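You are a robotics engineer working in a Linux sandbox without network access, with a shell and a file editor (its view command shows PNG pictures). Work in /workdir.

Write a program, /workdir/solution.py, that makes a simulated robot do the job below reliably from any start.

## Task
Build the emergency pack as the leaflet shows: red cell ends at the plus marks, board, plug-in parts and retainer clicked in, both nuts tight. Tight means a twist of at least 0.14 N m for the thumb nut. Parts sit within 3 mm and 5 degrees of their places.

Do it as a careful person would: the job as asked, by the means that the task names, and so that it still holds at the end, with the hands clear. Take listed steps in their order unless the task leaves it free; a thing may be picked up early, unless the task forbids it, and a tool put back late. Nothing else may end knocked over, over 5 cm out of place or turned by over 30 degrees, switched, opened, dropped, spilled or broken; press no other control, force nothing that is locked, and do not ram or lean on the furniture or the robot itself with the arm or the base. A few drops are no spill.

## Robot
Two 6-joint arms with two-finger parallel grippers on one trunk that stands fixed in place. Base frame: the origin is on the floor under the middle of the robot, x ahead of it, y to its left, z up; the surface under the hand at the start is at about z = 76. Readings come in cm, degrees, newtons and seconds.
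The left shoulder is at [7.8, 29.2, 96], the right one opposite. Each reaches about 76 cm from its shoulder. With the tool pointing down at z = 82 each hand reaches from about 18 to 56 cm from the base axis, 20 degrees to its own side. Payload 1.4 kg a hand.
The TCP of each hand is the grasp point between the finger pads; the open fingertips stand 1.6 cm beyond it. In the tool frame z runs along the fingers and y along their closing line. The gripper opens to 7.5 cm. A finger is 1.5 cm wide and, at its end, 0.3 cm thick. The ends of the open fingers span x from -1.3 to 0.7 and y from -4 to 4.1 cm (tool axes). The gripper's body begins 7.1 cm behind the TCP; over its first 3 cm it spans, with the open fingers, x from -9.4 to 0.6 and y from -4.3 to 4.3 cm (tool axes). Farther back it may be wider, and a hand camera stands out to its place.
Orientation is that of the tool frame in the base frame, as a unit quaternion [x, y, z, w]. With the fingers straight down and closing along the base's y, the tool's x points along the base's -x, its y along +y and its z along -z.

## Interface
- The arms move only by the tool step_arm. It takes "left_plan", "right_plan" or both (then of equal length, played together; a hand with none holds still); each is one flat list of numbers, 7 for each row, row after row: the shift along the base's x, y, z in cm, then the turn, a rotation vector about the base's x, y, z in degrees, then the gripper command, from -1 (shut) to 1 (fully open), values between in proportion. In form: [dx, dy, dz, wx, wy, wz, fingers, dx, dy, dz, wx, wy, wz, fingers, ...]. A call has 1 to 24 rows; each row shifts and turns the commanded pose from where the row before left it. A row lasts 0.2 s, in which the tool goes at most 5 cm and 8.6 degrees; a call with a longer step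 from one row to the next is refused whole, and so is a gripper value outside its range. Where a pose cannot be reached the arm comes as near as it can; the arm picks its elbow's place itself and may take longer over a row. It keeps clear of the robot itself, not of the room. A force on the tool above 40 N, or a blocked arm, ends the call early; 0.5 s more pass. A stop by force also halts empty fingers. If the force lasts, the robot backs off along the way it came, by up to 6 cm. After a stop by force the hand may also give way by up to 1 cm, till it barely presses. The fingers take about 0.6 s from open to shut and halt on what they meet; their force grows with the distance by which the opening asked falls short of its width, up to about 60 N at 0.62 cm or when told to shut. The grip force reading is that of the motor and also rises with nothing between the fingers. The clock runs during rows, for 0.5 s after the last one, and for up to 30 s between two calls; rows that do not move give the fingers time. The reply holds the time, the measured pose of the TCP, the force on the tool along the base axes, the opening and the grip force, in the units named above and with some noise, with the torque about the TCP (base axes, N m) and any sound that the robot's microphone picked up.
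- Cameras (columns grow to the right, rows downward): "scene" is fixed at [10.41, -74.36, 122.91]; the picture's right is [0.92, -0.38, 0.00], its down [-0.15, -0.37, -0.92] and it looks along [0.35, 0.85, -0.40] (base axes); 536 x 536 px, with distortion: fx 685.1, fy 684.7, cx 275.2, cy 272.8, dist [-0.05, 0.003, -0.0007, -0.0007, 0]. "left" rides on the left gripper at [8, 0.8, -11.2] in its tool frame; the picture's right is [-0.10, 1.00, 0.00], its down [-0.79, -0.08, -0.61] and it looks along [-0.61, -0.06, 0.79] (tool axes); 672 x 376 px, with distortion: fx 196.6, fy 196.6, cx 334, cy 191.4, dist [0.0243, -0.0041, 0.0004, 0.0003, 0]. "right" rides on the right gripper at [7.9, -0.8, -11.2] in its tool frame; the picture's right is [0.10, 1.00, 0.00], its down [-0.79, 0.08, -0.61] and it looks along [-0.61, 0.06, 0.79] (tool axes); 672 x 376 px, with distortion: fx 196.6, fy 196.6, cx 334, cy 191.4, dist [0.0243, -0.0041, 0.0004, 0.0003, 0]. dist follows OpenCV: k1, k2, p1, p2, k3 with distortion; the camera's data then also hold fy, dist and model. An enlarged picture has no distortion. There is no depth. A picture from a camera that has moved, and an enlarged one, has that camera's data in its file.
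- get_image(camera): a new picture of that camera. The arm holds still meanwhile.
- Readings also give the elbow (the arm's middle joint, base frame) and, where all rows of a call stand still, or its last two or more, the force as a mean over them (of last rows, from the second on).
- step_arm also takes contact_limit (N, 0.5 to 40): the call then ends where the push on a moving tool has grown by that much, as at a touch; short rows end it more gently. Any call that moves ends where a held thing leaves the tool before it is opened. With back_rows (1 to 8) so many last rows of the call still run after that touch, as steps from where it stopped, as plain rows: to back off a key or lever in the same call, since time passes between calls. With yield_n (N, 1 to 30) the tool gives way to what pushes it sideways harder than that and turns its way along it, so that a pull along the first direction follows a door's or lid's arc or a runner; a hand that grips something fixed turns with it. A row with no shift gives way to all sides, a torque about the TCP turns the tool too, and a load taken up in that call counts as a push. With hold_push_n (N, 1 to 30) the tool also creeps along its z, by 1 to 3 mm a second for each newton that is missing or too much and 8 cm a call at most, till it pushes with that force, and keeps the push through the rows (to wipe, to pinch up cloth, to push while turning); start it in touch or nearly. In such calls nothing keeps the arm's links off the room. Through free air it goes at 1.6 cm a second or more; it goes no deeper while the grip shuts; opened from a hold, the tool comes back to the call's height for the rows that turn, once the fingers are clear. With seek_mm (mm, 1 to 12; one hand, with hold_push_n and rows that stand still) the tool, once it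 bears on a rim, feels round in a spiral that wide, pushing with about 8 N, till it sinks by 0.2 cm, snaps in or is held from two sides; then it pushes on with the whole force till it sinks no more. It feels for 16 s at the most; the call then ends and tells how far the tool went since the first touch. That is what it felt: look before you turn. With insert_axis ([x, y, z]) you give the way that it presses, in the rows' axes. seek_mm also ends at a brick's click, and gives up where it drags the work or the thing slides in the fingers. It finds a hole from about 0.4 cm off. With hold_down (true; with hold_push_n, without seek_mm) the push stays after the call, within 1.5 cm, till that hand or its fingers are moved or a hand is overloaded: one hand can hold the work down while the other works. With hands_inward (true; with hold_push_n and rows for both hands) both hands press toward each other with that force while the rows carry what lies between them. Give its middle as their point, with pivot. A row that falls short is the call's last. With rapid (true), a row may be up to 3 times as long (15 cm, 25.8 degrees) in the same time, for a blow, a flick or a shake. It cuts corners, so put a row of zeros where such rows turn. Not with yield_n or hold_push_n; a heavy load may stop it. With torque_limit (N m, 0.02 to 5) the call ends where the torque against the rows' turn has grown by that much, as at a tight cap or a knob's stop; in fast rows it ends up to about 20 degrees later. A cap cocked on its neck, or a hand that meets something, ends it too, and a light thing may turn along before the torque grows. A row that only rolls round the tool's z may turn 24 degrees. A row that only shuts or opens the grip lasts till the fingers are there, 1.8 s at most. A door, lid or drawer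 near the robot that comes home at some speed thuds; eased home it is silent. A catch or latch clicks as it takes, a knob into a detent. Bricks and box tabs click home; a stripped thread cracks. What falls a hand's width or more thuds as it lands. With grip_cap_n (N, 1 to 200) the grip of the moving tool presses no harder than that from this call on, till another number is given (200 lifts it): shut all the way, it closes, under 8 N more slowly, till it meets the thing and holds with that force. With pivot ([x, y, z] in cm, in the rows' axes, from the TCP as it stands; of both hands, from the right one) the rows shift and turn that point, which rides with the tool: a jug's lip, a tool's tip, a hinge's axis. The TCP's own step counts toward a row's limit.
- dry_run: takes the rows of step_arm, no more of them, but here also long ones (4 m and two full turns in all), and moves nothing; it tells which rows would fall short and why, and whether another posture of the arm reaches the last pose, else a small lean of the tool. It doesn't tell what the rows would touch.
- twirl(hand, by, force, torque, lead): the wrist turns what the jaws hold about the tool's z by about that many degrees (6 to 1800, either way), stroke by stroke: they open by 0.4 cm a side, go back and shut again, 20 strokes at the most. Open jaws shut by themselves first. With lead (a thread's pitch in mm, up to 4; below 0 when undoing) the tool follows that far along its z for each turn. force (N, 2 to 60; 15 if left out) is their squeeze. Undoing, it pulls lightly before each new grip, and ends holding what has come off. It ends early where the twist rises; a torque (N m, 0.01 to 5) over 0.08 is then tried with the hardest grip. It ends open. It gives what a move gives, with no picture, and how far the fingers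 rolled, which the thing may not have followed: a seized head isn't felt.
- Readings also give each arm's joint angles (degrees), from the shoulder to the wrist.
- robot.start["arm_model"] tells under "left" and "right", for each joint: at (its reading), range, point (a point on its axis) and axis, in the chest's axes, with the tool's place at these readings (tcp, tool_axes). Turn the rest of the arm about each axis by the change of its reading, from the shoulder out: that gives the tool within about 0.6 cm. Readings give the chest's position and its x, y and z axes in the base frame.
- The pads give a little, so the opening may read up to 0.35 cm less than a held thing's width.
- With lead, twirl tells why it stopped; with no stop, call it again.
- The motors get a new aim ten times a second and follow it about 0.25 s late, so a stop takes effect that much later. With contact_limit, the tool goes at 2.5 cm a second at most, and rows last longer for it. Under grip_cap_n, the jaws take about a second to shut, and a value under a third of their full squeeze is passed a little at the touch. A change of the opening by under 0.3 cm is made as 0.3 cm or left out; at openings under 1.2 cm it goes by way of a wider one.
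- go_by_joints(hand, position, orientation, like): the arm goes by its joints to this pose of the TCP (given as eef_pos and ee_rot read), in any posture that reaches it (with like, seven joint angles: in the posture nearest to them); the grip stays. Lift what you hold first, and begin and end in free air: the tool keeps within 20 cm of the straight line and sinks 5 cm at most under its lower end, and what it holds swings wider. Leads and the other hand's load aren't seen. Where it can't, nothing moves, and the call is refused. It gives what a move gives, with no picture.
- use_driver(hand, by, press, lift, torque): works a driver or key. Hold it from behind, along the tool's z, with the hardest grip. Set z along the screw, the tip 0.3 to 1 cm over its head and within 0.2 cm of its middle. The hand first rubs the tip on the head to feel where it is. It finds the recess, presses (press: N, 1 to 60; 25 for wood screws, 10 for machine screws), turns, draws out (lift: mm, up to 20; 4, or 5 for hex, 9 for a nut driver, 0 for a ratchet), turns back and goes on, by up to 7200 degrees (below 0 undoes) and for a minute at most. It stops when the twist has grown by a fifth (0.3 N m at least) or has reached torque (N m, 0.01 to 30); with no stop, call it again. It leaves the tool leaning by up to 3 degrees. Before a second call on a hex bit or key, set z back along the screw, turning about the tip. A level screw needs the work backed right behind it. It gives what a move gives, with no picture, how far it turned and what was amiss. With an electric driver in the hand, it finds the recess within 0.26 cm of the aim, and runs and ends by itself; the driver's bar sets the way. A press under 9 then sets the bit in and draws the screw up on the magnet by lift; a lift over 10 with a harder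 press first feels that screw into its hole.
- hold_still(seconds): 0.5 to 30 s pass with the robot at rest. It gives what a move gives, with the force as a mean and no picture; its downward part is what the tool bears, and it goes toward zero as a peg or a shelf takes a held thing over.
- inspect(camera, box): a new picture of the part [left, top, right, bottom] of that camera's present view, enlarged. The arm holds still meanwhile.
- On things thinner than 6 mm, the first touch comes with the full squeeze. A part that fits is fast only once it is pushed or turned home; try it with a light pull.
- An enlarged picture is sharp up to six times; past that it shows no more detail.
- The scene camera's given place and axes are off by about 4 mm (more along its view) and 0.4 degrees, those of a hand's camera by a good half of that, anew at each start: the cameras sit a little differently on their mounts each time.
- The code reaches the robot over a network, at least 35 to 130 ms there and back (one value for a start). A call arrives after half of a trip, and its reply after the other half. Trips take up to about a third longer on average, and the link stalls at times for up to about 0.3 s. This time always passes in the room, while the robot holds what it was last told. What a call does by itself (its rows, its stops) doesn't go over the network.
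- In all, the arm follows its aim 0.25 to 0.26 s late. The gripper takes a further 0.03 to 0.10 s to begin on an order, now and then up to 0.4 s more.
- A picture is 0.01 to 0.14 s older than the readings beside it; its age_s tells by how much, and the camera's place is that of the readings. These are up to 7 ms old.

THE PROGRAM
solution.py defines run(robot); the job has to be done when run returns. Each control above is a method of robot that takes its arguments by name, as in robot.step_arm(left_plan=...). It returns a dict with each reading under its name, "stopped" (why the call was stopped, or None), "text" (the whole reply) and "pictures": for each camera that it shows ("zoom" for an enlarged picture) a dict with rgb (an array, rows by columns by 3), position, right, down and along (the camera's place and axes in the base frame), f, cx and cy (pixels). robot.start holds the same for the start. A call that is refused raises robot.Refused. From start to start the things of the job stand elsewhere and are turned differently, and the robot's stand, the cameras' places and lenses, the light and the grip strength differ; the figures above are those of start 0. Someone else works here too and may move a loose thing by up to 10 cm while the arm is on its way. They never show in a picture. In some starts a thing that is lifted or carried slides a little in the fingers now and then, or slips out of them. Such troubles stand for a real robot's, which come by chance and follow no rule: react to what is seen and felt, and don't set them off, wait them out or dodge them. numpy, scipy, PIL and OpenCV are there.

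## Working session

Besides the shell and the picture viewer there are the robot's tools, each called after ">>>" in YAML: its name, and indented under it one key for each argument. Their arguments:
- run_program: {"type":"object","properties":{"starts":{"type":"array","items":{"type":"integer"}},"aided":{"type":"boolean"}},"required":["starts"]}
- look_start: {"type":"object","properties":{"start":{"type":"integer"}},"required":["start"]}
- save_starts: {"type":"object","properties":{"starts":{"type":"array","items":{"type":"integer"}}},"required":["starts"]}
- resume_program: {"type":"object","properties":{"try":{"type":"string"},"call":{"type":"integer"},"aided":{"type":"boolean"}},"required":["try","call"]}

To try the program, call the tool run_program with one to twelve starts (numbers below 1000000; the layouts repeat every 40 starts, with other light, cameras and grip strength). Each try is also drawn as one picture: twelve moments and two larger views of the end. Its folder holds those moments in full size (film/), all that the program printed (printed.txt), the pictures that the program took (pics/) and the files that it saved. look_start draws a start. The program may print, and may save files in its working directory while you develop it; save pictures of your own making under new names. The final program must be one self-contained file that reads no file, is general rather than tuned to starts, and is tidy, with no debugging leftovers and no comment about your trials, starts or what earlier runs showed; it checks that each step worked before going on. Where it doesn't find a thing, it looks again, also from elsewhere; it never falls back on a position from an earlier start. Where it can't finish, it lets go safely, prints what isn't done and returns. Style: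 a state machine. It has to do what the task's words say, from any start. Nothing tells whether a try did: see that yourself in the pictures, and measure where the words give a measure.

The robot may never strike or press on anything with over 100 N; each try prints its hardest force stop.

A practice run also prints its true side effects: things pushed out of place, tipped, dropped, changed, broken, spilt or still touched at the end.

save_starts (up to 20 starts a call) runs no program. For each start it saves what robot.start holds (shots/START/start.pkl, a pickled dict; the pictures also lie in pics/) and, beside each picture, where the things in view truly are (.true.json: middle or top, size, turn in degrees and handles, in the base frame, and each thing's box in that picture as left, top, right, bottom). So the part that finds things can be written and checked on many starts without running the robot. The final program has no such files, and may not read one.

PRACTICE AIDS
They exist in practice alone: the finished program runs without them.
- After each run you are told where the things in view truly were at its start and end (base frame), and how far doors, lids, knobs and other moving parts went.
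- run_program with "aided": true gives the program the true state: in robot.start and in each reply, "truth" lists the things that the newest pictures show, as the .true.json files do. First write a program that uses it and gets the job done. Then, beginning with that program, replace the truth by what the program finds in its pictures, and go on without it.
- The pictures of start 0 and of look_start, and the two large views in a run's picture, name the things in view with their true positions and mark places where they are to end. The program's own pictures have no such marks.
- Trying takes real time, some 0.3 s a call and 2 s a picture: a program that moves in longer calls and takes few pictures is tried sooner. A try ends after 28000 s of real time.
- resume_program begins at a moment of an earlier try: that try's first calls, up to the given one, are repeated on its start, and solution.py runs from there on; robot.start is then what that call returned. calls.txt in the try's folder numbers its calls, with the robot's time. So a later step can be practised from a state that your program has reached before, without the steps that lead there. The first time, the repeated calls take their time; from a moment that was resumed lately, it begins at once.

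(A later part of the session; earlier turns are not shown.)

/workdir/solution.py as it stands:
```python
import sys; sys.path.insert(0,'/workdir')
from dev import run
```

```bash
cd /workdir && wc -l src/*.py && cat cfg.txt && cat dev.py && cat build.py && cat hooks.py | head -60
```

```text
   172 src/a_geometry.py
   149 src/b_shapes.py
   134 src/c_models.py
   280 src/d_vision.py
   228 src/e_arm.py
   213 src/f_parts.py
   250 src/g_planning.py
   115 src/h_calibration.py
   296 src/i_colours.py
   185 src/j_bench.py
   205 src/k_robot.py
   349 src/l_handling.py
   342 src/m_job.py
  2918 total
{'limit':6000,'stop':('SCREW nut 2',)}
"""Development harness: logs, overlays and resumable state round the real program."""
import gzip,sys,os,pickle,time,traceback,glob
os.environ.setdefault('OPENBLAS_NUM_THREADS','1')
import numpy as np, cv2, sol, devlib
cv2.setNumThreads(1)
from sol import *
np.set_printoptions(precision=2,suppress=True,linewidth=220)
LOG=[None]; N=[0]; ROBOT=[None]
NAME={'pack case':'case','pack cover':'cover','control board':'board','battery cell':'cell','thumb nut':'nut','cell rest':'rest','kitting block':'block','leaflet':'leaflet','fuse carrier':'fuse','current selector':'selector','test button':'button','lamp terminal':'lamp','mains terminal':'mains','cell retainer':'retainer'}
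Refused=KeyError
def log(*a):
    if LOG[0] is None: return print(*a)
    print(*a,file=LOG[0],flush=True)
class Proxy:
    def __init__(self,robot): self._r=robot; self.calls=0; self.t=robot.start.get('t',0); self.truth={}; self.start=robot.start; self.Refused=robot.Refused
    def __getattr__(self,k):
        f=getattr(self._r,k)
        def call(**kw):
            self.calls+=1
            try: r=f(**kw)
            except self.Refused as e: log('   REFUSED',k,e); raise
            self.t=r.get('t',self.t)
            for t in r.get('truth',[]):
                n=NAME.get(t['name'],'other'); L=self.truth.setdefault(n,[]); L[:]=[u for u in L if n in('cell','nut') and np.linalg.norm(np.subtract(u['centre'],t['centre']))>1][-4:]+[t]
            if k=='dry_run':
                if any('fall short' in x for x in r): log('   dry:',[v for x,v in r.items() if 'fall short' in x][0][:150])
            elif k not in('inspect','get_image'):
                ex=[l for l in r['text'].split('\n') if l and not l.startswith(('t:','left_','right_','chest','left joints','right joints','truth','stops so far'))]
                opts={a:b for a,b in kw.items() if not a.endswith('_plan') and a!='seconds'}
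                if ex or opts or r.get('stopped'):
                    s=kw.get('hand') or ('left' if 'left_plan' in kw else 'right')
                    log(f'   #{self.calls} {k} {opts} F',r[s+'_force'],'g',r[s+'_grip_force'],'M',r[s+'_ft_torque'][2],'o',r[s+'_opening'],'z',r[s+'_eef_pos'][2],'|',r.get('stopped') or '','|',' '.join(ex)[:400])
            return r
        return call
def _get(self):
    d=dict(self.__dict__); d.pop('smooth'); return d
def _set(self,d):
    self.__dict__.update(d); self.smooth=cv2.GaussianBlur(self.rgb.astype(np.float32),(0,0),0.8)
View.__getstate__=_get; View.__setstate__=_set
FIXED={**{('kind',k):v for k,v in KINDS.items()},**{('shape',k):v for k,v in SHAPES.items()}}; IDS={id(v):k for k,v in FIXED.items()}
def save(obj,path):
    class P(pickle.Pickler):
        def persistent_id(self,o): return ('robot',) if isinstance(o,Proxy) else IDS.get(id(o))
    with gzip.open(path,'wb',compresslevel=1) as f: P(f).dump(obj)
def load(path,robot=None):
    class U(pickle.Unpickler):
        def find_class(self,m,n): return KeyError if n=='Refused' else super().find_class(m,n)
        def persistent_load(self,k): return robot if k==('robot',) else FIXED[k]
    return U((gzip.open if open(path,'rb').read(2)==b'\x1f\x8b' else open)(path,'rb')).load()
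def draw(view,items,tag):
    N[0]+=1; name=f'dbg/{N[0]:03d}_{tag}'.replace(' ','')
    cv2.imwrite(name+'.jpg',devlib.overlay(vars(sol),view,items,1,f'{N[0]} {tag}')); save((view,items),name+'.pkl'); return N[0]
def vs_truth(name,middle):
    L=ROBOT[0].truth.get(name.split()[0]) if ROBOT[0] else None
    if not L: return ''
    t=min(L,key=lambda t:np.linalg.norm(middle-t['centre'])); return f"err {middle-t['centre']} (true yaw {t['yaw']} tilt {t['tilt']})"
def wrap_method(cls,name):
    def deco(hook):
        f=getattr(cls,name); setattr(cls,name,lambda *a,**k: hook(f,*a,**k))
    return deco
exec(open('/workdir/hooks.py').read())
def upgrade(job,r):
    """Give an old pickled state the attributes that were added since."""
    class S: start=pickle.load(open('/workdir/shots/0/start.pkl','rb')); Refused=KeyError
    new=Job(S)
    for a,b in [(job,new),(job.worker,new.worker),(job.bench,new.bench),*zip(job.worker.arms,new.worker.arms),*zip(job.bench.things.values(),new.bench.things.values())]:
        for k,v in vars(b).items(): a.__dict__.setdefault(k,v)
    job.worker.__dict__.pop('refused',None)
def run(robot):
    os.makedirs('dbg',exist_ok=True); os.makedirs('st',exist_ok=True); LOG[0]=open('log.txt','w'); r=ROBOT[0]=Proxy(robot); t0=time.time()
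    cfg=eval(open('/workdir/cfg.txt').read())
    if robot.start.get('t',1)>0:
        job,r.calls,r.t,r.truth=load(cfg['resume'],r); log('resumed',cfg['resume'],job.state); upgrade(job,r)
    else: job=Job(r)
    if 'hook' in cfg: exec(open(cfg['hook']).read(),{**globals(),'job':job,'r':r})
    try:
        while job.state is not None:
            name=job.state.name; th=getattr(job,'thing',None)
            log(f'[{r.calls}] t={r.t:.0f} cpu={time.process_time():.0f} {name} {th.name if th else ""}')
            save((job,r.calls,r.t,r.truth),f'st/{r.calls:04d}_{name}.pkl')
            if name in cfg.get('stop',()) or (th and f'{name} {th.name}' in cfg.get('stop',())) or time.time()-t0>cfg.get('limit',1e9): break
            job.step()
    except Exception:
        log(traceback.format_exc()); print(traceback.format_exc()[-600:])
    log(f'END calls {r.calls} t={r.t:.0f} cpu={time.process_time():.0f} real={time.time()-t0:.0f}')
"""Concatenate src into sol.py (for development) or solution.py (with 'final')."""
import glob,sys,os
text=''.join(open(f).read() for f in sorted(glob.glob('/workdir/src/*.py')))
compile(text,'sol.py','exec')
open('/workdir/sol.tmp','w').write(text); os.replace('/workdir/sol.tmp','/workdir/sol.py')
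open('/workdir/solution.py','w').write(text if 'final' in sys.argv else "import sys; sys.path.insert(0,'/workdir')\nfrom dev import run\n")
print(len(text.splitlines()),'lines')
@wrap_method(Job,'calibrate')
def _(f,self):
    out=f(self); C=self.worker.calibration
    log('  misses',np.sort(list(C.solve().values())).round(0))
    for a in self.worker.arms: log('  ',a.side,a.kinematics.errors)
    for k,T in C.marks.items(): log('  ',k,round(heading(T[:,0]),1),vs_truth(k,apply(T,KINDS[k].centre)))
    L=self.bench.leaflet; log('   leaflet',round(heading(L[:,0])-90,1),vs_truth('leaflet',apply(L,[9.65,0,13.3])))
    return out
LAST={}
@wrap_method(Guess,'refine')
def _(f,self,sil,*a):
    out=f(self,sil,*a); self.view=sil.view; return out
_rg=sol.ranked_guesses
def _ranked(guesses):
    R=_rg(guesses); g=R[0][1]
    if LAST.get('v') is not g.view:
        LAST['v']=g.view; n=draw(g.view,[(g.kind.shape,g.pose)],g.kind.name)
        log(f'    view {n}',' | '.join(f'{h.kind.name[:4]} {m:.2f} s{h.supports[-1]:.2f} a{h.agreed[-1]/h.areas[-1]:.2f} d{h.kind.turn_between(h.pose,g.pose):.0f}' for m,h in R[:4]))
    return R
sol.ranked_guesses=_ranked
@wrap_method(Worker,'examine')
def _(f,self,place,things):
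    log('  examine',place,[t.name for t in things]); t=f(self,place,things)
    if t: log('  found',t.name,t.middle,'up',t.pose[2,:3],'yaw x/y',round(heading(t.pose[:,0])),round(heading(t.pose[:,1])),vs_truth(t.name,t.middle))
    return t
_fs=sol.find_shape
def _find(shape,T,view,spread,reach):
    fit=_fs(shape,T,view,spread,reach); LAST['fit']=(shape,T,fit); LAST['view']=view; LAST.get('all',[]).append(fit); return fit
sol.find_shape=_find
def fitlog(tag,view,frame=np.eye(4)):
    shape,T,fit=LAST['fit']; n=draw(view,[(shape,fit.pose)],tag); c=shape.corners().mean(0); R=frame[:3,:3]
    log(f'    {n} {tag} s{fit.support:.2f} n{fit.count} sw{getattr(fit,"swell",0):.3f} moved',R.T@(apply(fit.pose,c)-apply(T,c)),(R.T@gap(T,fit.pose)[1]).round(1))
@wrap_method(Fitter,'measure')
def _(f,self,arm,view,thing,*a,**k):
    try: return f(self,arm,view,thing,*a,**k)
    finally: fitlog(thing.name,view)
@wrap_method(Fitter,'measure_load')
def _(f,self,arm,view,*a,**k):
    th=arm.load; before=th.in_hand; LAST['all']=[]
    try: return f(self,arm,view,*a,**k)
    finally:
        tool=view.camera@inv(arm.kinematics.mount); A=LAST.pop('all'); fit=next((x for x in A if np.allclose(x.pose,tool@th.in_hand)),A[0])
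        LAST['fit']=(LAST['fit'][0],tool@before,fit); fitlog('held_'+th.name,view,arm.pose)
        if len(A)>1: log('      wide',np.array([x.support for x in A]))
        if ROBOT[0] and ROBOT[0].truth: log('      held',vs_truth(th.name,apply(tool@th.in_hand,th.kind.centre)))
@wrap_method(Fitter,'find_in_seat')
def _(f,self,arm,thing):
    out=f(self,arm,thing); fitlog('seat_'+thing.name,LAST['view']); truth_rel(self.bench,thing); return out
def truth_rel(b,th):
    r=ROBOT[0]
    if not r.truth: return
    c=r.truth['case'][0]; C=pose([c['centre'][0],c['centre'][1],76],rz(c['yaw'])); want=apply(inv(b.case.pose)@th.home,th.kind.centre)
    L=[(apply(inv(C),t['centre']),t) for t in r.truth[th.kind.name]]; p,t=min(L,key=lambda x:np.linalg.norm(x[0]-want))
    log('   truth in case',th.name,p,'want',want,'yaw',t['yaw']-c['yaw'],'tilt',t['tilt'],'case',c['centre'],c['yaw'])
def tilt(T): return round(angle_between(T[:3,2],-Z)),round(heading(T[:3,1]))
@wrap_method(Fitter,'pick')
def _(f,self,arm,th,grasp,width):
    tool=th.kind.squared(th.pose)@grasp; log('  pick',arm.side,th.name,th.middle,f'width {width:.2f} lean/y',tilt(tool),'q',inverse(arm.side,tool).round())
    out=f(self,arm,th,grasp,width); log('   ->',out,'opening',arm.opening); return out
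@wrap_method(Fitter,'hover')
```

```bash
cd /workdir && cat src/m_job.py
```

```text
# ------------------------------------------------------------ state machine

class State(enum.Enum):
    SURVEY = enum.auto()         # look the table over
    CALIBRATE = enum.auto()      # find the arms' errors
    LOCATE = enum.auto()         # find the things whose places are not known
    CHOOSE = enum.auto()         # decide what to move next, and how
    PICK = enum.auto()
    CARRY = enum.auto()
    SET_DOWN = enum.auto()       # on the table: out of the way, or for another grip
    STEADY = enum.auto()         # the other hand holds the pack down for a nut
    INSERT = enum.auto()
    PRESS = enum.auto()          # a part that stands in its seat but has not clicked
    THREAD = enum.auto()         # start a nut on its stud
    SCREW = enum.auto()          # one stroke of the wrist
    CHECK = enum.auto()          # look at the part just fitted
    RECOVER = enum.auto()        # get the hands out of a step that failed
    LAY_DOWN = enum.auto()       # a held thing with which there is no way on
    GIVE_UP = enum.auto()
    FINISH = enum.auto()


LEAFLET_STEPS = [["board"], ["selector", "fuse"], ["mains", "lamp", "button"], ["cell 1"], ["cell 2"], ["cell 3"],
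                 ["retainer"], ["cover"], ["nut 1"], ["nut 2"]]
SEARCH_ORDER = ["cover", "case", "board", "block", "rest", "cell 1", "cell 2", "cell 3", "nut 1", "nut 2", "selector",
                "button", "mains", "fuse", "retainer", "lamp"]
GOAL_LEAN = {"nut": 2.0, "cover": 30.0, "cell": 30.0}

MOST_TROUBLES, MOST_MOVES, MOST_DEAD_ENDS, MOST_STROKES = 40, 90, 4, 45


class Job:
    """The state machine: each state is a method, which gives the next state."""

    def __init__(self, robot):
        self.worker = Fitter(robot)
        self.bench = self.worker.bench
        self.state = State.SURVEY
        self.views = []              # pictures of the table as it is now
        self.searches = 0            # rounds of the present search
        self.thing = self.plan = self.arm = self.place = None
        self.regrip = False          # whether the held thing has to be put down
        self.tried_grips = []        # tool poses of the picks since the last part was fitted
        self.attempts = 0            # at the present seat
        self.twists, self.strokes = [], 0        # at the present nut
        self.troubles, self.moves, self.dead_ends = [], 0, 0

    def step(self):
        try:
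            self.state = getattr(self, self.state.name.lower())()
        except Trouble as trouble:
            self.troubles.append(str(trouble))
            self.regrip = self.regrip or isinstance(trouble, BadGrip)
            self.state = State.RECOVER if len(self.troubles) < MOST_TROUBLES else State.GIVE_UP

    def survey(self):
        for arm in self.worker.arms:
            self.worker.seat_camera(arm)
        for scatter in (0, 1, 1):
            self.views += self.worker.survey(scatter)
            if self.worker.find_marks(self.views) and self.bench.map_out(top_view(self.views, TABLE_Z)):
                return State.CALIBRATE
        self.troubles.append("the case, the cover or the leaflet was not found")
        return State.FINISH

    def calibrate(self):
        shown, calibration = {}, self.worker.calibration
        for arm in reversed(self.worker.arms):
            shown.update(self.worker.calibrate(arm))
        for view in dict.fromkeys([view for view, _ in calibration.sightings] + self.views):
            self.worker.sight_marks(view)
        for view in self.views:
            view.camera = calibration.camera(view.posture)
        self.bench.leaflet_doubt = 0.7
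        if not self.bench.map_out(top_view(self.views, TABLE_Z)):
            self.views = []
            return State.SURVEY
        for name in MARKS:
            if not shown.get(name):
                self.bench.things[name].lose()
        self.worker.calibrated = True
        return State.LOCATE

    def locate(self):
        """One round of the search: near where a thing was, else all over the table, at last also on other things."""
        lost = sorted(self.bench.lost(), key=lambda thing: SEARCH_ORDER.index(thing.name))
        if not lost or self.searches == 4:
            for thing in lost:
                thing.missing = True
            self.views, self.searches = [], 0
            return State.CHOOSE
        self.searches += 1
        if self.searches > 1:
            self.views = self.views[-30:] + self.worker.survey(1.0)
        tops = self.bench.top_views(self.views) if self.views else None
        for thing in lost:
            if thing.pose is None and thing.last is not None and self.searches < 4:
                self.worker.search_near(thing)
            if thing.pose is None and tops:
                self.worker.search(thing, tops, self.searches > 2)
        return State.LOCATE

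    def choose(self):
        if self.bench.lost():
            return State.LOCATE
        steps = [[self.bench.things[name] for name in step] for step in LEAFLET_STEPS]
        step = next((step for step in steps if not all(thing.done for thing in step)), None)
        if step is None:
            return State.FINISH
        self.moves += 1
        if self.moves > MOST_MOVES or self.dead_ends > MOST_DEAD_ENDS:
            return State.GIVE_UP
        case, pending = self.bench.case, [thing for thing in step if not thing.done]
        self.arm = next((arm for arm in self.worker.arms if arm.load is not None), None)
        if case.missing:
            return self.dead_end([case])
        if case.in_hand is None:
            self.bench.level_case()
        if self.arm is None and self.bench.adopt(pending[0]):
            return State.CHOOSE
        if pending[0].fitted and work_cost(case.pose[None], 0.5)[0] < NEVER and self.arm is None:
            self.thing, self.arm = pending[0], self.nut_arm(pending[0], case.pose)
            return State.STEADY
        for self.plan in self.plans(pending):
            self.thing = self.plan.thing
            if self.arm is None and self.untried(self.plan.picks()):
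                return State.PICK
            if self.arm is not None and self.arm.load is self.thing and self.plan.destinations(self.arm):
                return State.CARRY
        return self.dead_end(pending)

    def dead_end(self, things):
        """Forget what is known of some things with which there is no way on, and look for them anew."""
        self.troubles.append(f"there is no way to go on with the {things[0].name}")
        self.dead_ends, self.tried_grips = self.dead_ends + 1, []
        for thing in things:
            if thing.pose is not None and not thing.held:
                thing.lose()
        for thing in self.bench.things.values():
            thing.missing = False
        return State.CHOOSE if self.arm is None else State.LAY_DOWN

    def nut_arm(self, nut, site):
        return self.worker.arms[int(nut.home[1, 3] < site[1, 3])]

    def plans(self, parts):
        """Plans for the next move, the most useful first."""
        bench, case = self.bench, self.bench.case
        loose, site = bench.loose(), case.pose
        if case.in_hand is not None or work_cost(case.pose[None], 0.5)[0] >= NEVER:
            site = find_workplace(case, bench.ground(bench.family(case) + loose), loose)
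            if site is None:
                return
            parts = [case]
        in_the_way = [thing for thing in loose if distance_from_case(site[None], thing)[0] < CASE_ROOM]
        if parts == [case] and in_the_way:
            parts = []
            yield from (self.plan_for(thing, None, site) for thing in in_the_way if self.arm is None)
        for part in parts:
            if self.arm is None:
                self.swap_twins(part, loose, site)
            if not part.missing and (self.arm is None or self.arm.load is part and not self.regrip):
                yield self.plan_for(part, part, site)
        if self.arm is not None:
            yield self.plan_for(self.arm.load, None, site)
            return
        for thing in bench.neighbours([part for part in parts or in_the_way if not part.missing], loose):
            yield self.plan_for(thing, None, site)

    def plan_for(self, thing, part, site):
        """A plan to bring a thing where this part belongs, or with no part out of the way of the case's site."""
        bench, arms = self.bench, self.worker.arms
        reserved = None if thing is bench.case else apply(site, rectangle(-15.5, 15.5, -4.4, 4.4, 0))
        plan = Plan(thing, bench.assembly(thing), arms, bench.ground(bench.family(thing), reserved))
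        if part is bench.case:
            plan.aim_at([site], 45.0, arms)
        elif part is not None:
            name = part.kind.name
            plan.aim_at([pose(CELL_DROP * (name == "cell") * Z) @ part.home @ turn for turn in part.kind.turns],
                        GOAL_LEAN.get(name, 20.0), [self.nut_arm(part, site)] if name == "nut" else arms)
        return plan

    def swap_twins(self, part, loose, site):
        """Of the loose things of a part's kind, let the handiest one stand for it."""
        twins = [thing for thing in loose if thing.kind is part.kind]
        if twins and twins != [part]:
            part.swap(min(twins, key=lambda twin: min(
                (cost for cost, *_ in self.untried(self.plan_for(twin, part, site).picks())), default=NEVER)))

    def untried(self, picks):
        """The best few of some picks that are unlike each other and unlike those tried before."""
        chosen = []
        for pick in picks[:400]:
            earlier = self.tried_grips + [(arm, tool) for _, arm, tool, _ in chosen]
            if len(chosen) < 5 and not any(arm is pick[1] and alike(tool, pick[2], 0.8, 9) for arm, tool in earlier):
                chosen.append(pick)
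        return chosen

    def pick(self):
        for _, self.arm, tool, width in self.untried(self.plan.picks()):
            self.tried_grips.append((self.arm, tool))
            if self.worker.pick(self.arm, self.thing, inv(self.thing.kind.squared(self.thing.pose)) @ tool, width):
                self.attempts = 0
                return State.CARRY
        raise Trouble(f"no arm gets to the {self.thing.name}")

    def carry(self):
        arm, thing = self.arm, self.thing
        for _, place, final in self.plan.destinations(arm)[:12]:
            if final and thing.host is not None:
                if self.worker.reach_seat(arm, place):
                    self.place = pose(rotation=(inv(thing.home) @ place)[:3, :3])
                    return State.STEADY if thing.kind.name == "nut" and not self.worker.together else State.INSERT
                continue
            if self.worker.together:
                self.worker.draw_back(self.worker.other(arm))
            if self.worker.hover(arm, place @ inv(thing.in_hand), 2.0):
                self.place = place
                return State.SET_DOWN
        raise BadGrip(f"there is no way to take the {thing.name} on")

    def set_down(self):
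        self.worker.set_down(self.arm, self.place)
        self.regrip = False
        return State.CHOOSE

    def steady(self):
        self.worker.steady(self.worker.other(self.arm), self.thing)
        return State.SCREW if self.thing.fitted else State.INSERT

    def insert(self):
        arm, thing = self.arm, self.thing
        offsets = feelers(thing.kind)
        if self.attempts == len(offsets):
            raise BadGrip(f"the {thing.name} does not go in")
        self.attempts, clicks = self.attempts + 1, arm.clicks
        left = self.worker.enter(arm, offsets[self.attempts - 1] @ self.place)
        thing.fast = arm.clicks > clicks and thing.kind.name in CLICKING
        if thing.kind.name == "nut":
            return State.THREAD
        if left > SEATED and not thing.fast:
            self.worker.rise(arm, OVERVIEW.get(thing.kind.name, 3.0) - left)
            return State.CARRY
        self.leave_in_seat()
        self.worker.rise(arm, 3.0)
        return State.CHECK

    def leave_in_seat(self):
        self.worker.let_go(self.arm)
        self.thing.seat, self.thing.fitted = self.thing.seat @ self.place, True
        self.attempts, self.dead_ends, self.tried_grips = 0, 0, []

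    def check(self):
        thing = self.thing
        T = self.worker.find_in_seat(self.arm, thing)
        off = NEVER if T is None else np.linalg.norm(apply(T, thing.kind.centre) - thing.middle)
        if thing.kind.name == "nut":
            thing.fast = T is None or off < SEATED
        elif not thing.fast and (off > SEATED or thing.kind.turn_between(T, thing.pose) > 4.5):
            thing.unfit()
            raise Trouble(f"the {thing.name} is not in its seat")
        return State.PRESS if thing.kind.name in CLICKING and not thing.fast and self.attempts < 2 else State.CHOOSE

    def press(self):
        self.attempts, clicks = self.attempts + 1, [arm.clicks for arm in self.worker.arms]
        self.arm = self.worker.press(self.thing)
        self.thing.fast = clicks != [arm.clicks for arm in self.worker.arms]
        return State.CHECK

    def thread(self):
        if not self.worker.start_thread(self.arm, self.thing):
            self.worker.rise(self.arm, 2.0)
            return State.CARRY
        self.leave_in_seat()
        self.twists, self.strokes = [], 0
        return State.SCREW

    def screw(self):
        self.strokes += 1
        if self.strokes > MOST_STROKES:
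            self.troubles.append(f"the {self.thing.name} does not get tight")
            return State.GIVE_UP
        self.thing.fast = self.worker.stroke(self.arm, self.thing, self.twists)
        if not self.thing.fast:
            return State.SCREW
        for arm in (self.arm, self.worker.other(self.arm)):
            self.worker.draw_back(arm)
        return State.CHECK

    def recover(self):
        for arm in self.worker.arms:
            arm.rest()
            if arm.load is not None and arm.opening < arm.load_width - 0.4:
                arm.load.lose(arm.pose[:3, 3])
                arm.load, self.regrip = None, False
            if arm.load is None and arm.grip < SHUT < arm.opening:
                arm.fingers(min(arm.opening + 0.7, FULL_OPENING))
            self.worker.draw_back(arm)
        return State.CHOOSE if self.worker.calibrated else State.SURVEY

    def lay_down(self):
        arm, thing = self.arm, self.arm.load
        with contextlib.suppress(Trouble):
            places = self.plan_for(thing, None, np.eye(4)).destinations(arm)[:12]
            any(self.worker.hover(arm, place @ inv(thing.in_hand), 2.0) for _, place, _ in places)
        with contextlib.suppress(Trouble):
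            arm.descend(shifted(arm.pose, (TABLE_Z - arm.pose[2, 3]) * Z))
        self.worker.let_go(arm)
        thing.lose()
        self.worker.rise(arm, 3.0)
        self.regrip = False
        return State.CHOOSE

    def give_up(self):
        for self.arm in self.worker.arms:
            if self.arm.load is not None:
                with contextlib.suppress(Trouble):
                    self.lay_down()
        return State.FINISH

    def finish(self):
        for move in (self.worker.draw_back, self.worker.park):
            for arm in self.worker.arms:
                with contextlib.suppress(Trouble):
                    move(arm)
        parts = [self.bench.things[name] for step in LEAFLET_STEPS for name in step]
        undone = [part.name for part in parts if not part.done]
        unheard = [part.name for part in parts if part.done and part.kind.name in CLICKING and not part.fast]
        if undone:
            print(f"Not done: {', '.join(undone)}. The last trouble: {(self.troubles or ['too many moves'])[-1]}.")
        if unheard:
            print(f"Pressed into the seat, but not heard to click: {', '.join(unheard)}.")
        if not undone and not unheard:
            print("The pack is built.")


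def run(robot):
    job = Job(robot)
    while job.state is not None:
        job.step()
```

```bash
cd /workdir && cat src/l_handling.py
```

```text
# ---------------------------------------------------------------- handling

SPARE = 0.22
SHOWN = 0.52                 # the share of a thing's edges that has to show
CLICKING = ("board", "retainer", *PLUGS)

# How high above its seat a part begins to enter, and from how high the seat shows under it.
ENTRY = {"board": 0.8, "cell": 0.8, "retainer": 0.6, "cover": 1.45, "nut": 1.05, **dict.fromkeys(PLUGS, 0.7)}
OVERVIEW = {"cover": 4.7, "nut": 4.2}
STUD_SIGHT = 3.0             # the height of a nut from which all of its stud shows
NUT_WIDTH = 2.16
PULL = 0.9                   # how far a nut is pulled to try its thread
TIGHT = 0.2                  # the twist (N m) to which a nut is tightened, well above the 0.14 that it needs
CELL_DROP = 0.3              # a cell is let go about this far above its seat, to keep the fingers off the sockets


def feelers(kind):
    """The offsets with which a part is tried, one after the other, when it meets the rim of its seat."""
    shifts = [pose(0.15 * axis) for axis in (X, -X, Y, -Y)]
    turns = [pose(rotation=rz(k * min(math.degrees(0.15 / kind.reach), 10))) for k in (1, -1) if kind.name != "nut"]
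    return [np.eye(4)] * 2 + (turns + shifts if kind.name == "button" else shifts + turns)


class BadGrip(Trouble):
    """The held thing has to be put down and taken anew."""


class Fitter(Worker):
    """Picks things up, puts them down and fits them."""

    def hover(self, arm, tool, least=3.0):
        """Go above a tool pose, clear of what stands round it; tells whether there was a way."""
        ground = self.bench.ground()
        height = max(least, 0.6 - ground.above(ground.wide, apply(tool, hand_points(arm))))
        return self.travel(arm, arm.kinematics.tool(raised_reading(arm, tool, height), arm.play))

    def rise(self, arm, height):
        arm.follow(arm.way([raised_reading(arm, arm.pose, height)], 1.0))

    def measure(self, arm, view, thing, shift, turn):
        """Correct the pose of a thing on the bench from a picture."""
        if thing in self.bench.family(self.bench.case):
            self.bench.level_case()
        self.bench.screen(view, apply(thing.pose, thing.kind.hull), self.bench.family(thing))
        if arm.load is not None:
            view.screens.append((arm.load.kind.shape, inv(arm.kinematics.mount) @ arm.load.in_hand, 0.06))
        fit = find_shape(self.bench.assembly(thing), thing.pose, view, self.bench.spread(thing, shift, turn), 2 * shift)
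        if fit.support < SHOWN:
            thing.lose()
            raise Trouble(f"the {thing.name} is not where it was")
        thing.move(find_spin(thing.kind.shape, fit.pose, view) if thing.name == "button" else fit.pose)

    def measure_load(self, arm, view, fresh=False):
        """Find from a picture how the held thing sits in the hand; unless the grip is fresh it may have slid down."""
        thing, tool = arm.load, view.camera @ inv(arm.kinematics.mount)
        shape, pinch = self.bench.assembly(thing), apply(tool, PINCH)
        self.bench.screen(view, apply(tool @ thing.gripped, thing.kind.hull), [])

        def fit_near(pitch, doubt, slide, reach):
            T = tool @ pose(PINCH, ry(pitch)) @ pose(-PINCH) @ thing.gripped
            spread = spread_about(T, pinch, [doubt, 0.04, 0.04], [1.0, 5.0, 1.5], tool[:3, :3])
            spread[:3, :3] += slide ** 2 * np.outer(T[2, :3], T[2, :3])
            return find_shape(shape, T, view, spread, reach)

        fit = fit_near(0, 0.15, 0.04, 0.4) if fresh else fit_near(0, 0.04, 0.3, 0.4)
        if fit.support < SHOWN + 0.08 and not fresh:
            wide = max((fit_near(pitch, 0.2, 0.8, 1.2) for pitch in (0, -12, 12, -25, 25)), key=lambda f: f.support)
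            if wide.support > max(fit.support, SHOWN) + 0.1:
                apart = np.subtract(*(view.project(apply(f.pose, thing.kind.hull)) for f in (fit, wide)))
                if np.abs(apart).max() > 0.25 * view.scale(pinch):
                    fit, thing.gripped = wide, inv(tool) @ wide.pose
        if fit.support < SHOWN:
            raise BadGrip(f"the {thing.name} does not show in the hand")
        spin = inv(fit.pose) @ find_spin(shape, fit.pose, view) if thing.name == "button" else np.eye(4)
        thing.in_hand, thing.gripped = inv(tool) @ fit.pose @ spin, thing.gripped @ spin

    def load_points(self, arm):
        return apply(arm.pose @ arm.load.in_hand, arm.load.kind.hull)

    def check_load(self, arm, beside=np.empty((0, 3)), margin=0.8):
        """Look at the held thing and at some points beside it, and make sure that it has not slid; gives the view."""
        thing = arm.load
        arm.rest()
        view, before = arm.look(np.vstack([self.load_points(arm), beside]), margin), thing.in_hand
        self.measure_load(arm, view)
        slide = np.linalg.norm(apply(thing.in_hand, thing.kind.centre) - apply(before, thing.kind.centre))
        if slide > 0.45 or thing.kind.turn_between(before, thing.in_hand) > 8:
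            raise Trouble(f"the {thing.name} has slid in the hand")
        return view

    def pick(self, arm, thing, grasp, width):
        """Take a thing by a grasp; tells whether there was a way to it."""
        kind = thing.kind
        arm.grip = min(width + 2.0, FULL_OPENING)
        if not self.hover(arm, kind.squared(thing.pose) @ grasp):
            return False
        before = thing.middle
        self.measure(arm, arm.look(apply(thing.pose, kind.hull), 1.0), thing, 0.3, 3.0)
        if np.linalg.norm(thing.middle - before) > 0.7:
            raise Trouble(f"the {thing.name} has been moved")
        tool = kind.squared(thing.pose) @ grasp
        arm.grip = min(width + 2 * SPARE + 0.1, FULL_OPENING)
        ground = self.bench.ground()
        clear = 0.4 - ground.above(ground.near, apply(tool, place_fingers(width, SPARE)))
        arm.settle(shifted(tool, max(clear, 0.8) * Z))
        if arm.descend(tool, 0.5):
            if arm.pose[2, 3] > tool[2, 3] + 0.3:
                self.bench.lose_near(thing.middle, 2.0)
                raise Trouble(f"the fingers meet something beside the {thing.name}")
            arm.shift(0.15 * Z)
        arm.fingers(0.0)
        if not -0.4 < arm.opening - width < 0.2:
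            arm.fingers(min(max(arm.opening, width) + 0.7, FULL_OPENING))
            thing.lose()
            raise Trouble(f"the fingers did not close on the {thing.name}")
        thing.seen = kind.squared(thing.pose) if kind.name == "cell" else thing.pose
        off = inv(arm.pose) @ kind.squared(thing.pose) @ grasp
        snapped = pose(apply(off, PINCH) * [1, 0, 1], ry(rotvec(off)[1])) @ pose(-PINCH)
        thing.in_hand = thing.gripped = snapped @ inv(off) @ inv(arm.pose) @ thing.pose
        arm.load, arm.load_width = thing, arm.opening
        with contextlib.suppress(BadGrip):
            self.measure_load(arm, arm.look(self.load_points(arm), 0.8), fresh=True)
        thing.gripped = thing.in_hand
        self.rise(arm, 3.0)
        if kind.radius < SMALL:
            arm.fingers(0.0, GENTLE)
        return True

    def let_go(self, arm):
        """Open the fingers; where their tips are wedged between other things, ease them and try a little higher."""
        thing, wanted = arm.load, min(arm.opening + 0.7, FULL_OPENING)
        thing.seen, thing.in_hand, arm.load = arm.pose @ thing.in_hand, None, None
        arm.fingers(wanted)
        for _ in range(6):
            if arm.opening < wanted - 0.2:
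                arm.fingers(arm.opening - 0.3)
                arm.shift(0.25 * Z)
                arm.fingers(wanted)

    def set_down(self, arm, place):
        """Put the held thing on the table below the hand."""
        thing, shown = arm.load, True
        try:
            self.check_load(arm)
        except BadGrip:
            shown = False
        tool = place @ inv(thing.in_hand)
        arm.settle(shifted(tool, (0.6 if shown else 1.8) * Z), 0.1)
        arm.descend(shifted(tool, -0.6 * Z))
        if shown and arm.pose[2, 3] > tool[2, 3] + 0.45:
            self.bench.lose_near(place[:3, 3], thing.kind.radius + 10)
            raise Trouble(f"something lies under the {thing.name}")
        self.let_go(arm)
        thing.seen = self.bench.flattened(thing.kind, thing.seen)[1]
        if not shown:
            thing.lose()
        self.rise(arm, 3.0)

    def reach_seat(self, arm, aim):
        """Go where the held part and its seat both show; tells whether there was a way."""
        thing = arm.load
        asides = [0.0] if thing.name != "cover" else sorted((-7.0, 7.0), key=lambda y: abs(apply(aim, y * Y)[0] - 33))
        return any(self.hover(arm, aim @ pose(y * Y) @ inv(thing.in_hand), OVERVIEW.get(thing.kind.name, 3.0))
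                   for y in asides)

    def sight_pair(self, arm, shift):
        """Measure the held part and its host in one picture; gives the view."""
        thing = arm.load
        view = self.check_load(arm, apply(thing.home, thing.kind.hull * [1, 1, 0]), 1.5)
        self.measure(arm, view, thing.host, shift, 3 * shift)
        return view

    def find_stud(self, arm):
        """Correct the pack's place by the stud under the held nut, which is sighted from two sides."""
        nut, total, middle = arm.load, np.zeros((3, 3)), np.zeros(3)
        quarter = self.sweep(arm, nut, arm.pose, 1, 90)
        for poses in (quarter, quarter[::-1]):
            arm.follow(poses)
            view = self.sight_pair(arm, 0.3)
            fit = fit_edges(STUD, nut.home, [view], [0.1, 0.1, 0.02, 0.1, 0.1, 0.1], (8, 4, 3))
            point = apply(fit.pose if fit.support > SHOWN else nut.home, 0.7 * Z)
            sight = unit(point - view.camera[:3, 3])
            weight = np.eye(3) - 0.97 * np.outer(sight, sight)
            total, middle = total + weight, middle + weight @ point
        nut.host.move(shifted(nut.host.pose, np.linalg.solve(total, middle) - apply(nut.home, 0.7 * Z)))

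    def line_up(self, arm, aim, height):
        """Bring the held part above its aim, which is given from its seat; gives the tool's pose at the aim."""
        tool = arm.load.home @ aim @ inv(arm.load.in_hand)
        if np.linalg.norm(gap(arm.pose, tool)[0][:2]) > 0.8:
            arm.arrive(shifted(tool, max(arm.pose[2, 3] - tool[2, 3], height) * Z), [])
        arm.settle(shifted(tool, height * Z), 0.04)
        return tool

    def enter(self, arm, aim):
        """Put the held part into its seat; tells how high above its aim it stopped."""
        thing, name = arm.load, arm.load.kind.name
        arm.fingers(0.0)
        self.sight_pair(arm, 0.3)
        if name == "nut":
            self.line_up(arm, aim, STUD_SIGHT)
            self.find_stud(arm)
        elif name != "cover":
            self.line_up(arm, aim, ENTRY[name] + 0.6)
            self.sight_pair(arm, 0.1)
        tool = self.line_up(arm, aim, ENTRY[name] + 0.25)
        if name in CLICKING:
            arm.ease(arm.push(tool[2, 3], ENTRY[name], 26.0))
        elif name == "cell":
            tool = shifted(tool, (thing.home[2, 3] - apply(tool, place_fingers(0, 0))[:, 2].min()) * Z)
            arm.descend(tool, 0.15)
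        else:
            arm.descend(shifted(tool, -0.3 * Z), 0.15)
        return arm.pose[2, 3] - tool[2, 3]

    def touch(self, arm, host, spot, most_lean, shunned=None):
        """Bring the shut fingertips just above a spot on a thing; gives the tool's height at the touch, or None.

        The hand keeps as far as it can from the upright through the place `shunned`.
        """
        point = apply(host.pose, spot)
        outward = rz(heading(point - arm_base(arm.side)))
        tools = np.array([pose(point, outward @ rz(way) @ ry(-lean) @ tool_down(yaw - way)) @ pose(-PINCH - 0.25 * Z)
                          for way, lean, yaw in grid((0, -45, 45), range(0, most_lean + 1, 10), range(0, 360, 15))])
        costs = grip_costs([arm], self.bench.ground(), pose(0.6 * Z) @ tools, np.zeros(len(tools)))[0]
        if shunned is not None:
            apart = np.linalg.norm((carried(tools, BODY_POINTS) - shunned)[..., :2], axis=2).min(1)
            costs += 0.7 * np.maximum(22 - apart, 0)
        arm.grip = SHUT
        for k in np.argsort(costs)[:30:6]:
            if costs[k] < NEVER and self.hover(arm, tools[k]) and arm.can_follow(arm.way([arm.reading_for(tools[k])])):
                self.measure(arm, arm.look(point + circle(0, 0, 1, 0, 4), 3.0), host, 0.3, 1.0)
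                tool = shifted(tools[k], apply(host.pose, spot) - point)
                arm.settle(shifted(tool, 0.8 * Z))
                return tool[2, 3]
        return None

    def press(self, thing):
        """Press a part that stands in its seat with the shut fingertips; gives the arm that did it."""
        corners = thing.kind.corners
        top = apply(thing.seat, corners[corners[:, 2] > corners[:, 2].max() - 0.05].mean(0))
        for arm in sorted(self.arms, key=lambda arm: np.linalg.norm(thing.middle - arm_base(arm.side))):
            z = self.touch(arm, thing.host, top, 20)
            if z is not None:
                arm.ease(arm.push(z, 0.9, 32.0))
                self.rise(arm, 3.0)
                return arm
        raise Trouble(f"no hand can press the {thing.name}")

    def steady(self, arm, nut):
        """Hold the cover down at the end away from a nut."""
        self.together = nut.held
        z = self.touch(arm, self.bench.case, [-9.4 * np.sign(nut.seat[0, 3]), 0, COVER_TOP], 50, nut.home[:3, 3])
        if z is None or arm.push(z, 0.9, 12.0) < 5:
            raise Trouble("no hand can hold the pack down")
        self.together = True

    def draw_back(self, arm):
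        """Lift a hand off the work."""
        self.together = False
        if arm.pose[2, 3] < TABLE_Z + 10:
            self.rise(arm, 4.0)

    def find_in_seat(self, arm, thing):
        """Look at a part that should be in its seat; gives its pose, or None if it doesn't show there."""
        arm.rest()
        view = arm.look(apply(thing.pose, thing.kind.hull), 1.5)
        self.measure(arm, view, thing.host, 0.2, 1.0)
        self.bench.screen(view, apply(thing.pose, thing.kind.hull), [thing])
        spread = spread_about(thing.pose, thing.middle, [0.06, 0.06, 0.4], [2.0, 2.0, 2.0])
        fit = find_shape(thing.kind.shape, thing.pose, view, spread, 0.5)
        return fit.pose if fit.support > SHOWN else None

    def sweep(self, arm, nut, tool, way, most=180):
        """The poses through which a tool pose can be turned round a nut's stud: clockwise, or back if `way` is -1."""
        turns = np.array([pose(rotation=rz(-way * angle)) for angle in np.arange(0, most + 1, 7.5)])
        tools = nut.home @ turns @ inv(nut.home) @ tool
        ground = self.bench.ground(self.bench.family(self.bench.case))
        costs = grip_costs([arm], ground, tools, np.full(len(tools), arm.opening))[0]
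        free = (costs < NEVER) & (np.abs(inverse(arm.side, tools)[:, 5]) < 105) | (np.arange(len(tools)) < 3)
        for count in range(np.argmin(np.append(free, False)), 1, -3):
            poses = arm.way([arm.reading_for(T) for T in tools[1:count]], turn=8.5)
            if arm.can_follow(poses):
                return poses
        raise Trouble(f"the hand has no room to turn the {nut.name}")

    def sight_seat(self, arm, nut):
        """Measure the pack at a nut; gives the camera's pose as seen from the nut's seat."""
        view = arm.look(apply(nut.home, circle(0, 0, 3.2, 0, 8)), 0.5)
        self.measure(arm, view, nut.host, 0.3, 1.0)
        return inv(nut.home) @ view.camera

    def start_thread(self, arm, nut):
        """Turn the held nut onto its stud; tells whether a light pull then takes the pack along."""
        nut.grip_height = (arm.pose @ nut.in_hand)[2, 3] + NUT_GRIP
        arm.follow(self.sweep(arm, nut, shifted(arm.pose, -0.35 * Z), 1))
        low = self.sight_seat(arm, nut)
        arm.rows([np.append(PULL * Z, np.zeros(3)) / 4] * 4)
        sight, caught, free = (unit(inv(T)[:3, 3]) for T in (self.sight_seat(arm, nut), low, shifted(low, PULL * Z)))
        if sight @ caught < sight @ free:
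            return False
        arm.shift(-0.7 * PULL * Z)
        return True

    def at_nut(self, arm, nut, yaw=None):
        """The upright tool pose that grips a nut on its stud, unless told otherwise turned like the hand."""
        yaw = heading(arm.pose[:3, 1]) - 90 if yaw is None else yaw
        return pose(np.append(nut.home[:2, 3], nut.grip_height), tool_down(yaw))

    def straddle(self, arm, nut):
        """Bring the open fingers on both sides of a nut on its stud."""
        tools = np.array([self.at_nut(arm, nut, yaw) for yaw in range(0, 360, 30)])
        costs = reach_cost(arm, self.bench.ground(), tools) + np.nan_to_num(np.abs(inverse(arm.side, tools)[:, 5])) / 50
        arm.grip = NUT_WIDTH + 1.6
        if not any(self.hover(arm, tools[k]) for k in np.argsort(costs)[:4] if costs[k] < NEVER):
            raise Trouble(f"no arm gets to the {nut.name}")
        self.sight_seat(arm, nut)
        arm.settle(shifted(self.at_nut(arm, nut), 1.6 * Z), 0.1)
        arm.descend(self.at_nut(arm, nut), 0.5)

    def stroke(self, arm, nut, twists):
        """Turn a nut as far as the wrist goes and note the twists felt; tells whether it is tight."""
        if np.linalg.norm(gap(arm.pose, self.at_nut(arm, nut))[0]) > 1.2:
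            self.straddle(arm, nut)
        arm.fingers(NUT_WIDTH + 1.6)
        arm.follow(self.sweep(arm, nut, shifted(self.at_nut(arm, nut), 0.2 * Z), -1))
        self.sight_seat(arm, nut)
        tool = self.at_nut(arm, nut)
        arm.settle(tool, 0.1, 2)
        arm.fingers(0.0)
        if abs(arm.opening - NUT_WIDTH) > 0.3:
            arm.fingers(NUT_WIDTH + 1.6)
            T = self.find_in_seat(arm, nut)
            if T is None:
                nut.unfit()
                raise Trouble(f"the {nut.name} is not on its stud")
            nut.grip_height = min(nut.grip_height - 0.2, T[2, 3] + NUT_GRIP + 0.5)
            return False
        poses, felt = self.sweep(arm, nut, tool, 1), 0.0
        while len(poses) > 1 and felt < TIGHT:
            count = 3 if twists and twists[-1] - np.median(twists) > 0.4 * TIGHT else 8
            arm.follow(poses[:count + 1])
            poses = poses[count:]
            twists.append(arm.twist)
            felt = np.mean(twists[-4:]) - np.median(twists)
        arm.fingers(NUT_WIDTH + 1.6)
        return felt >= TIGHT
```

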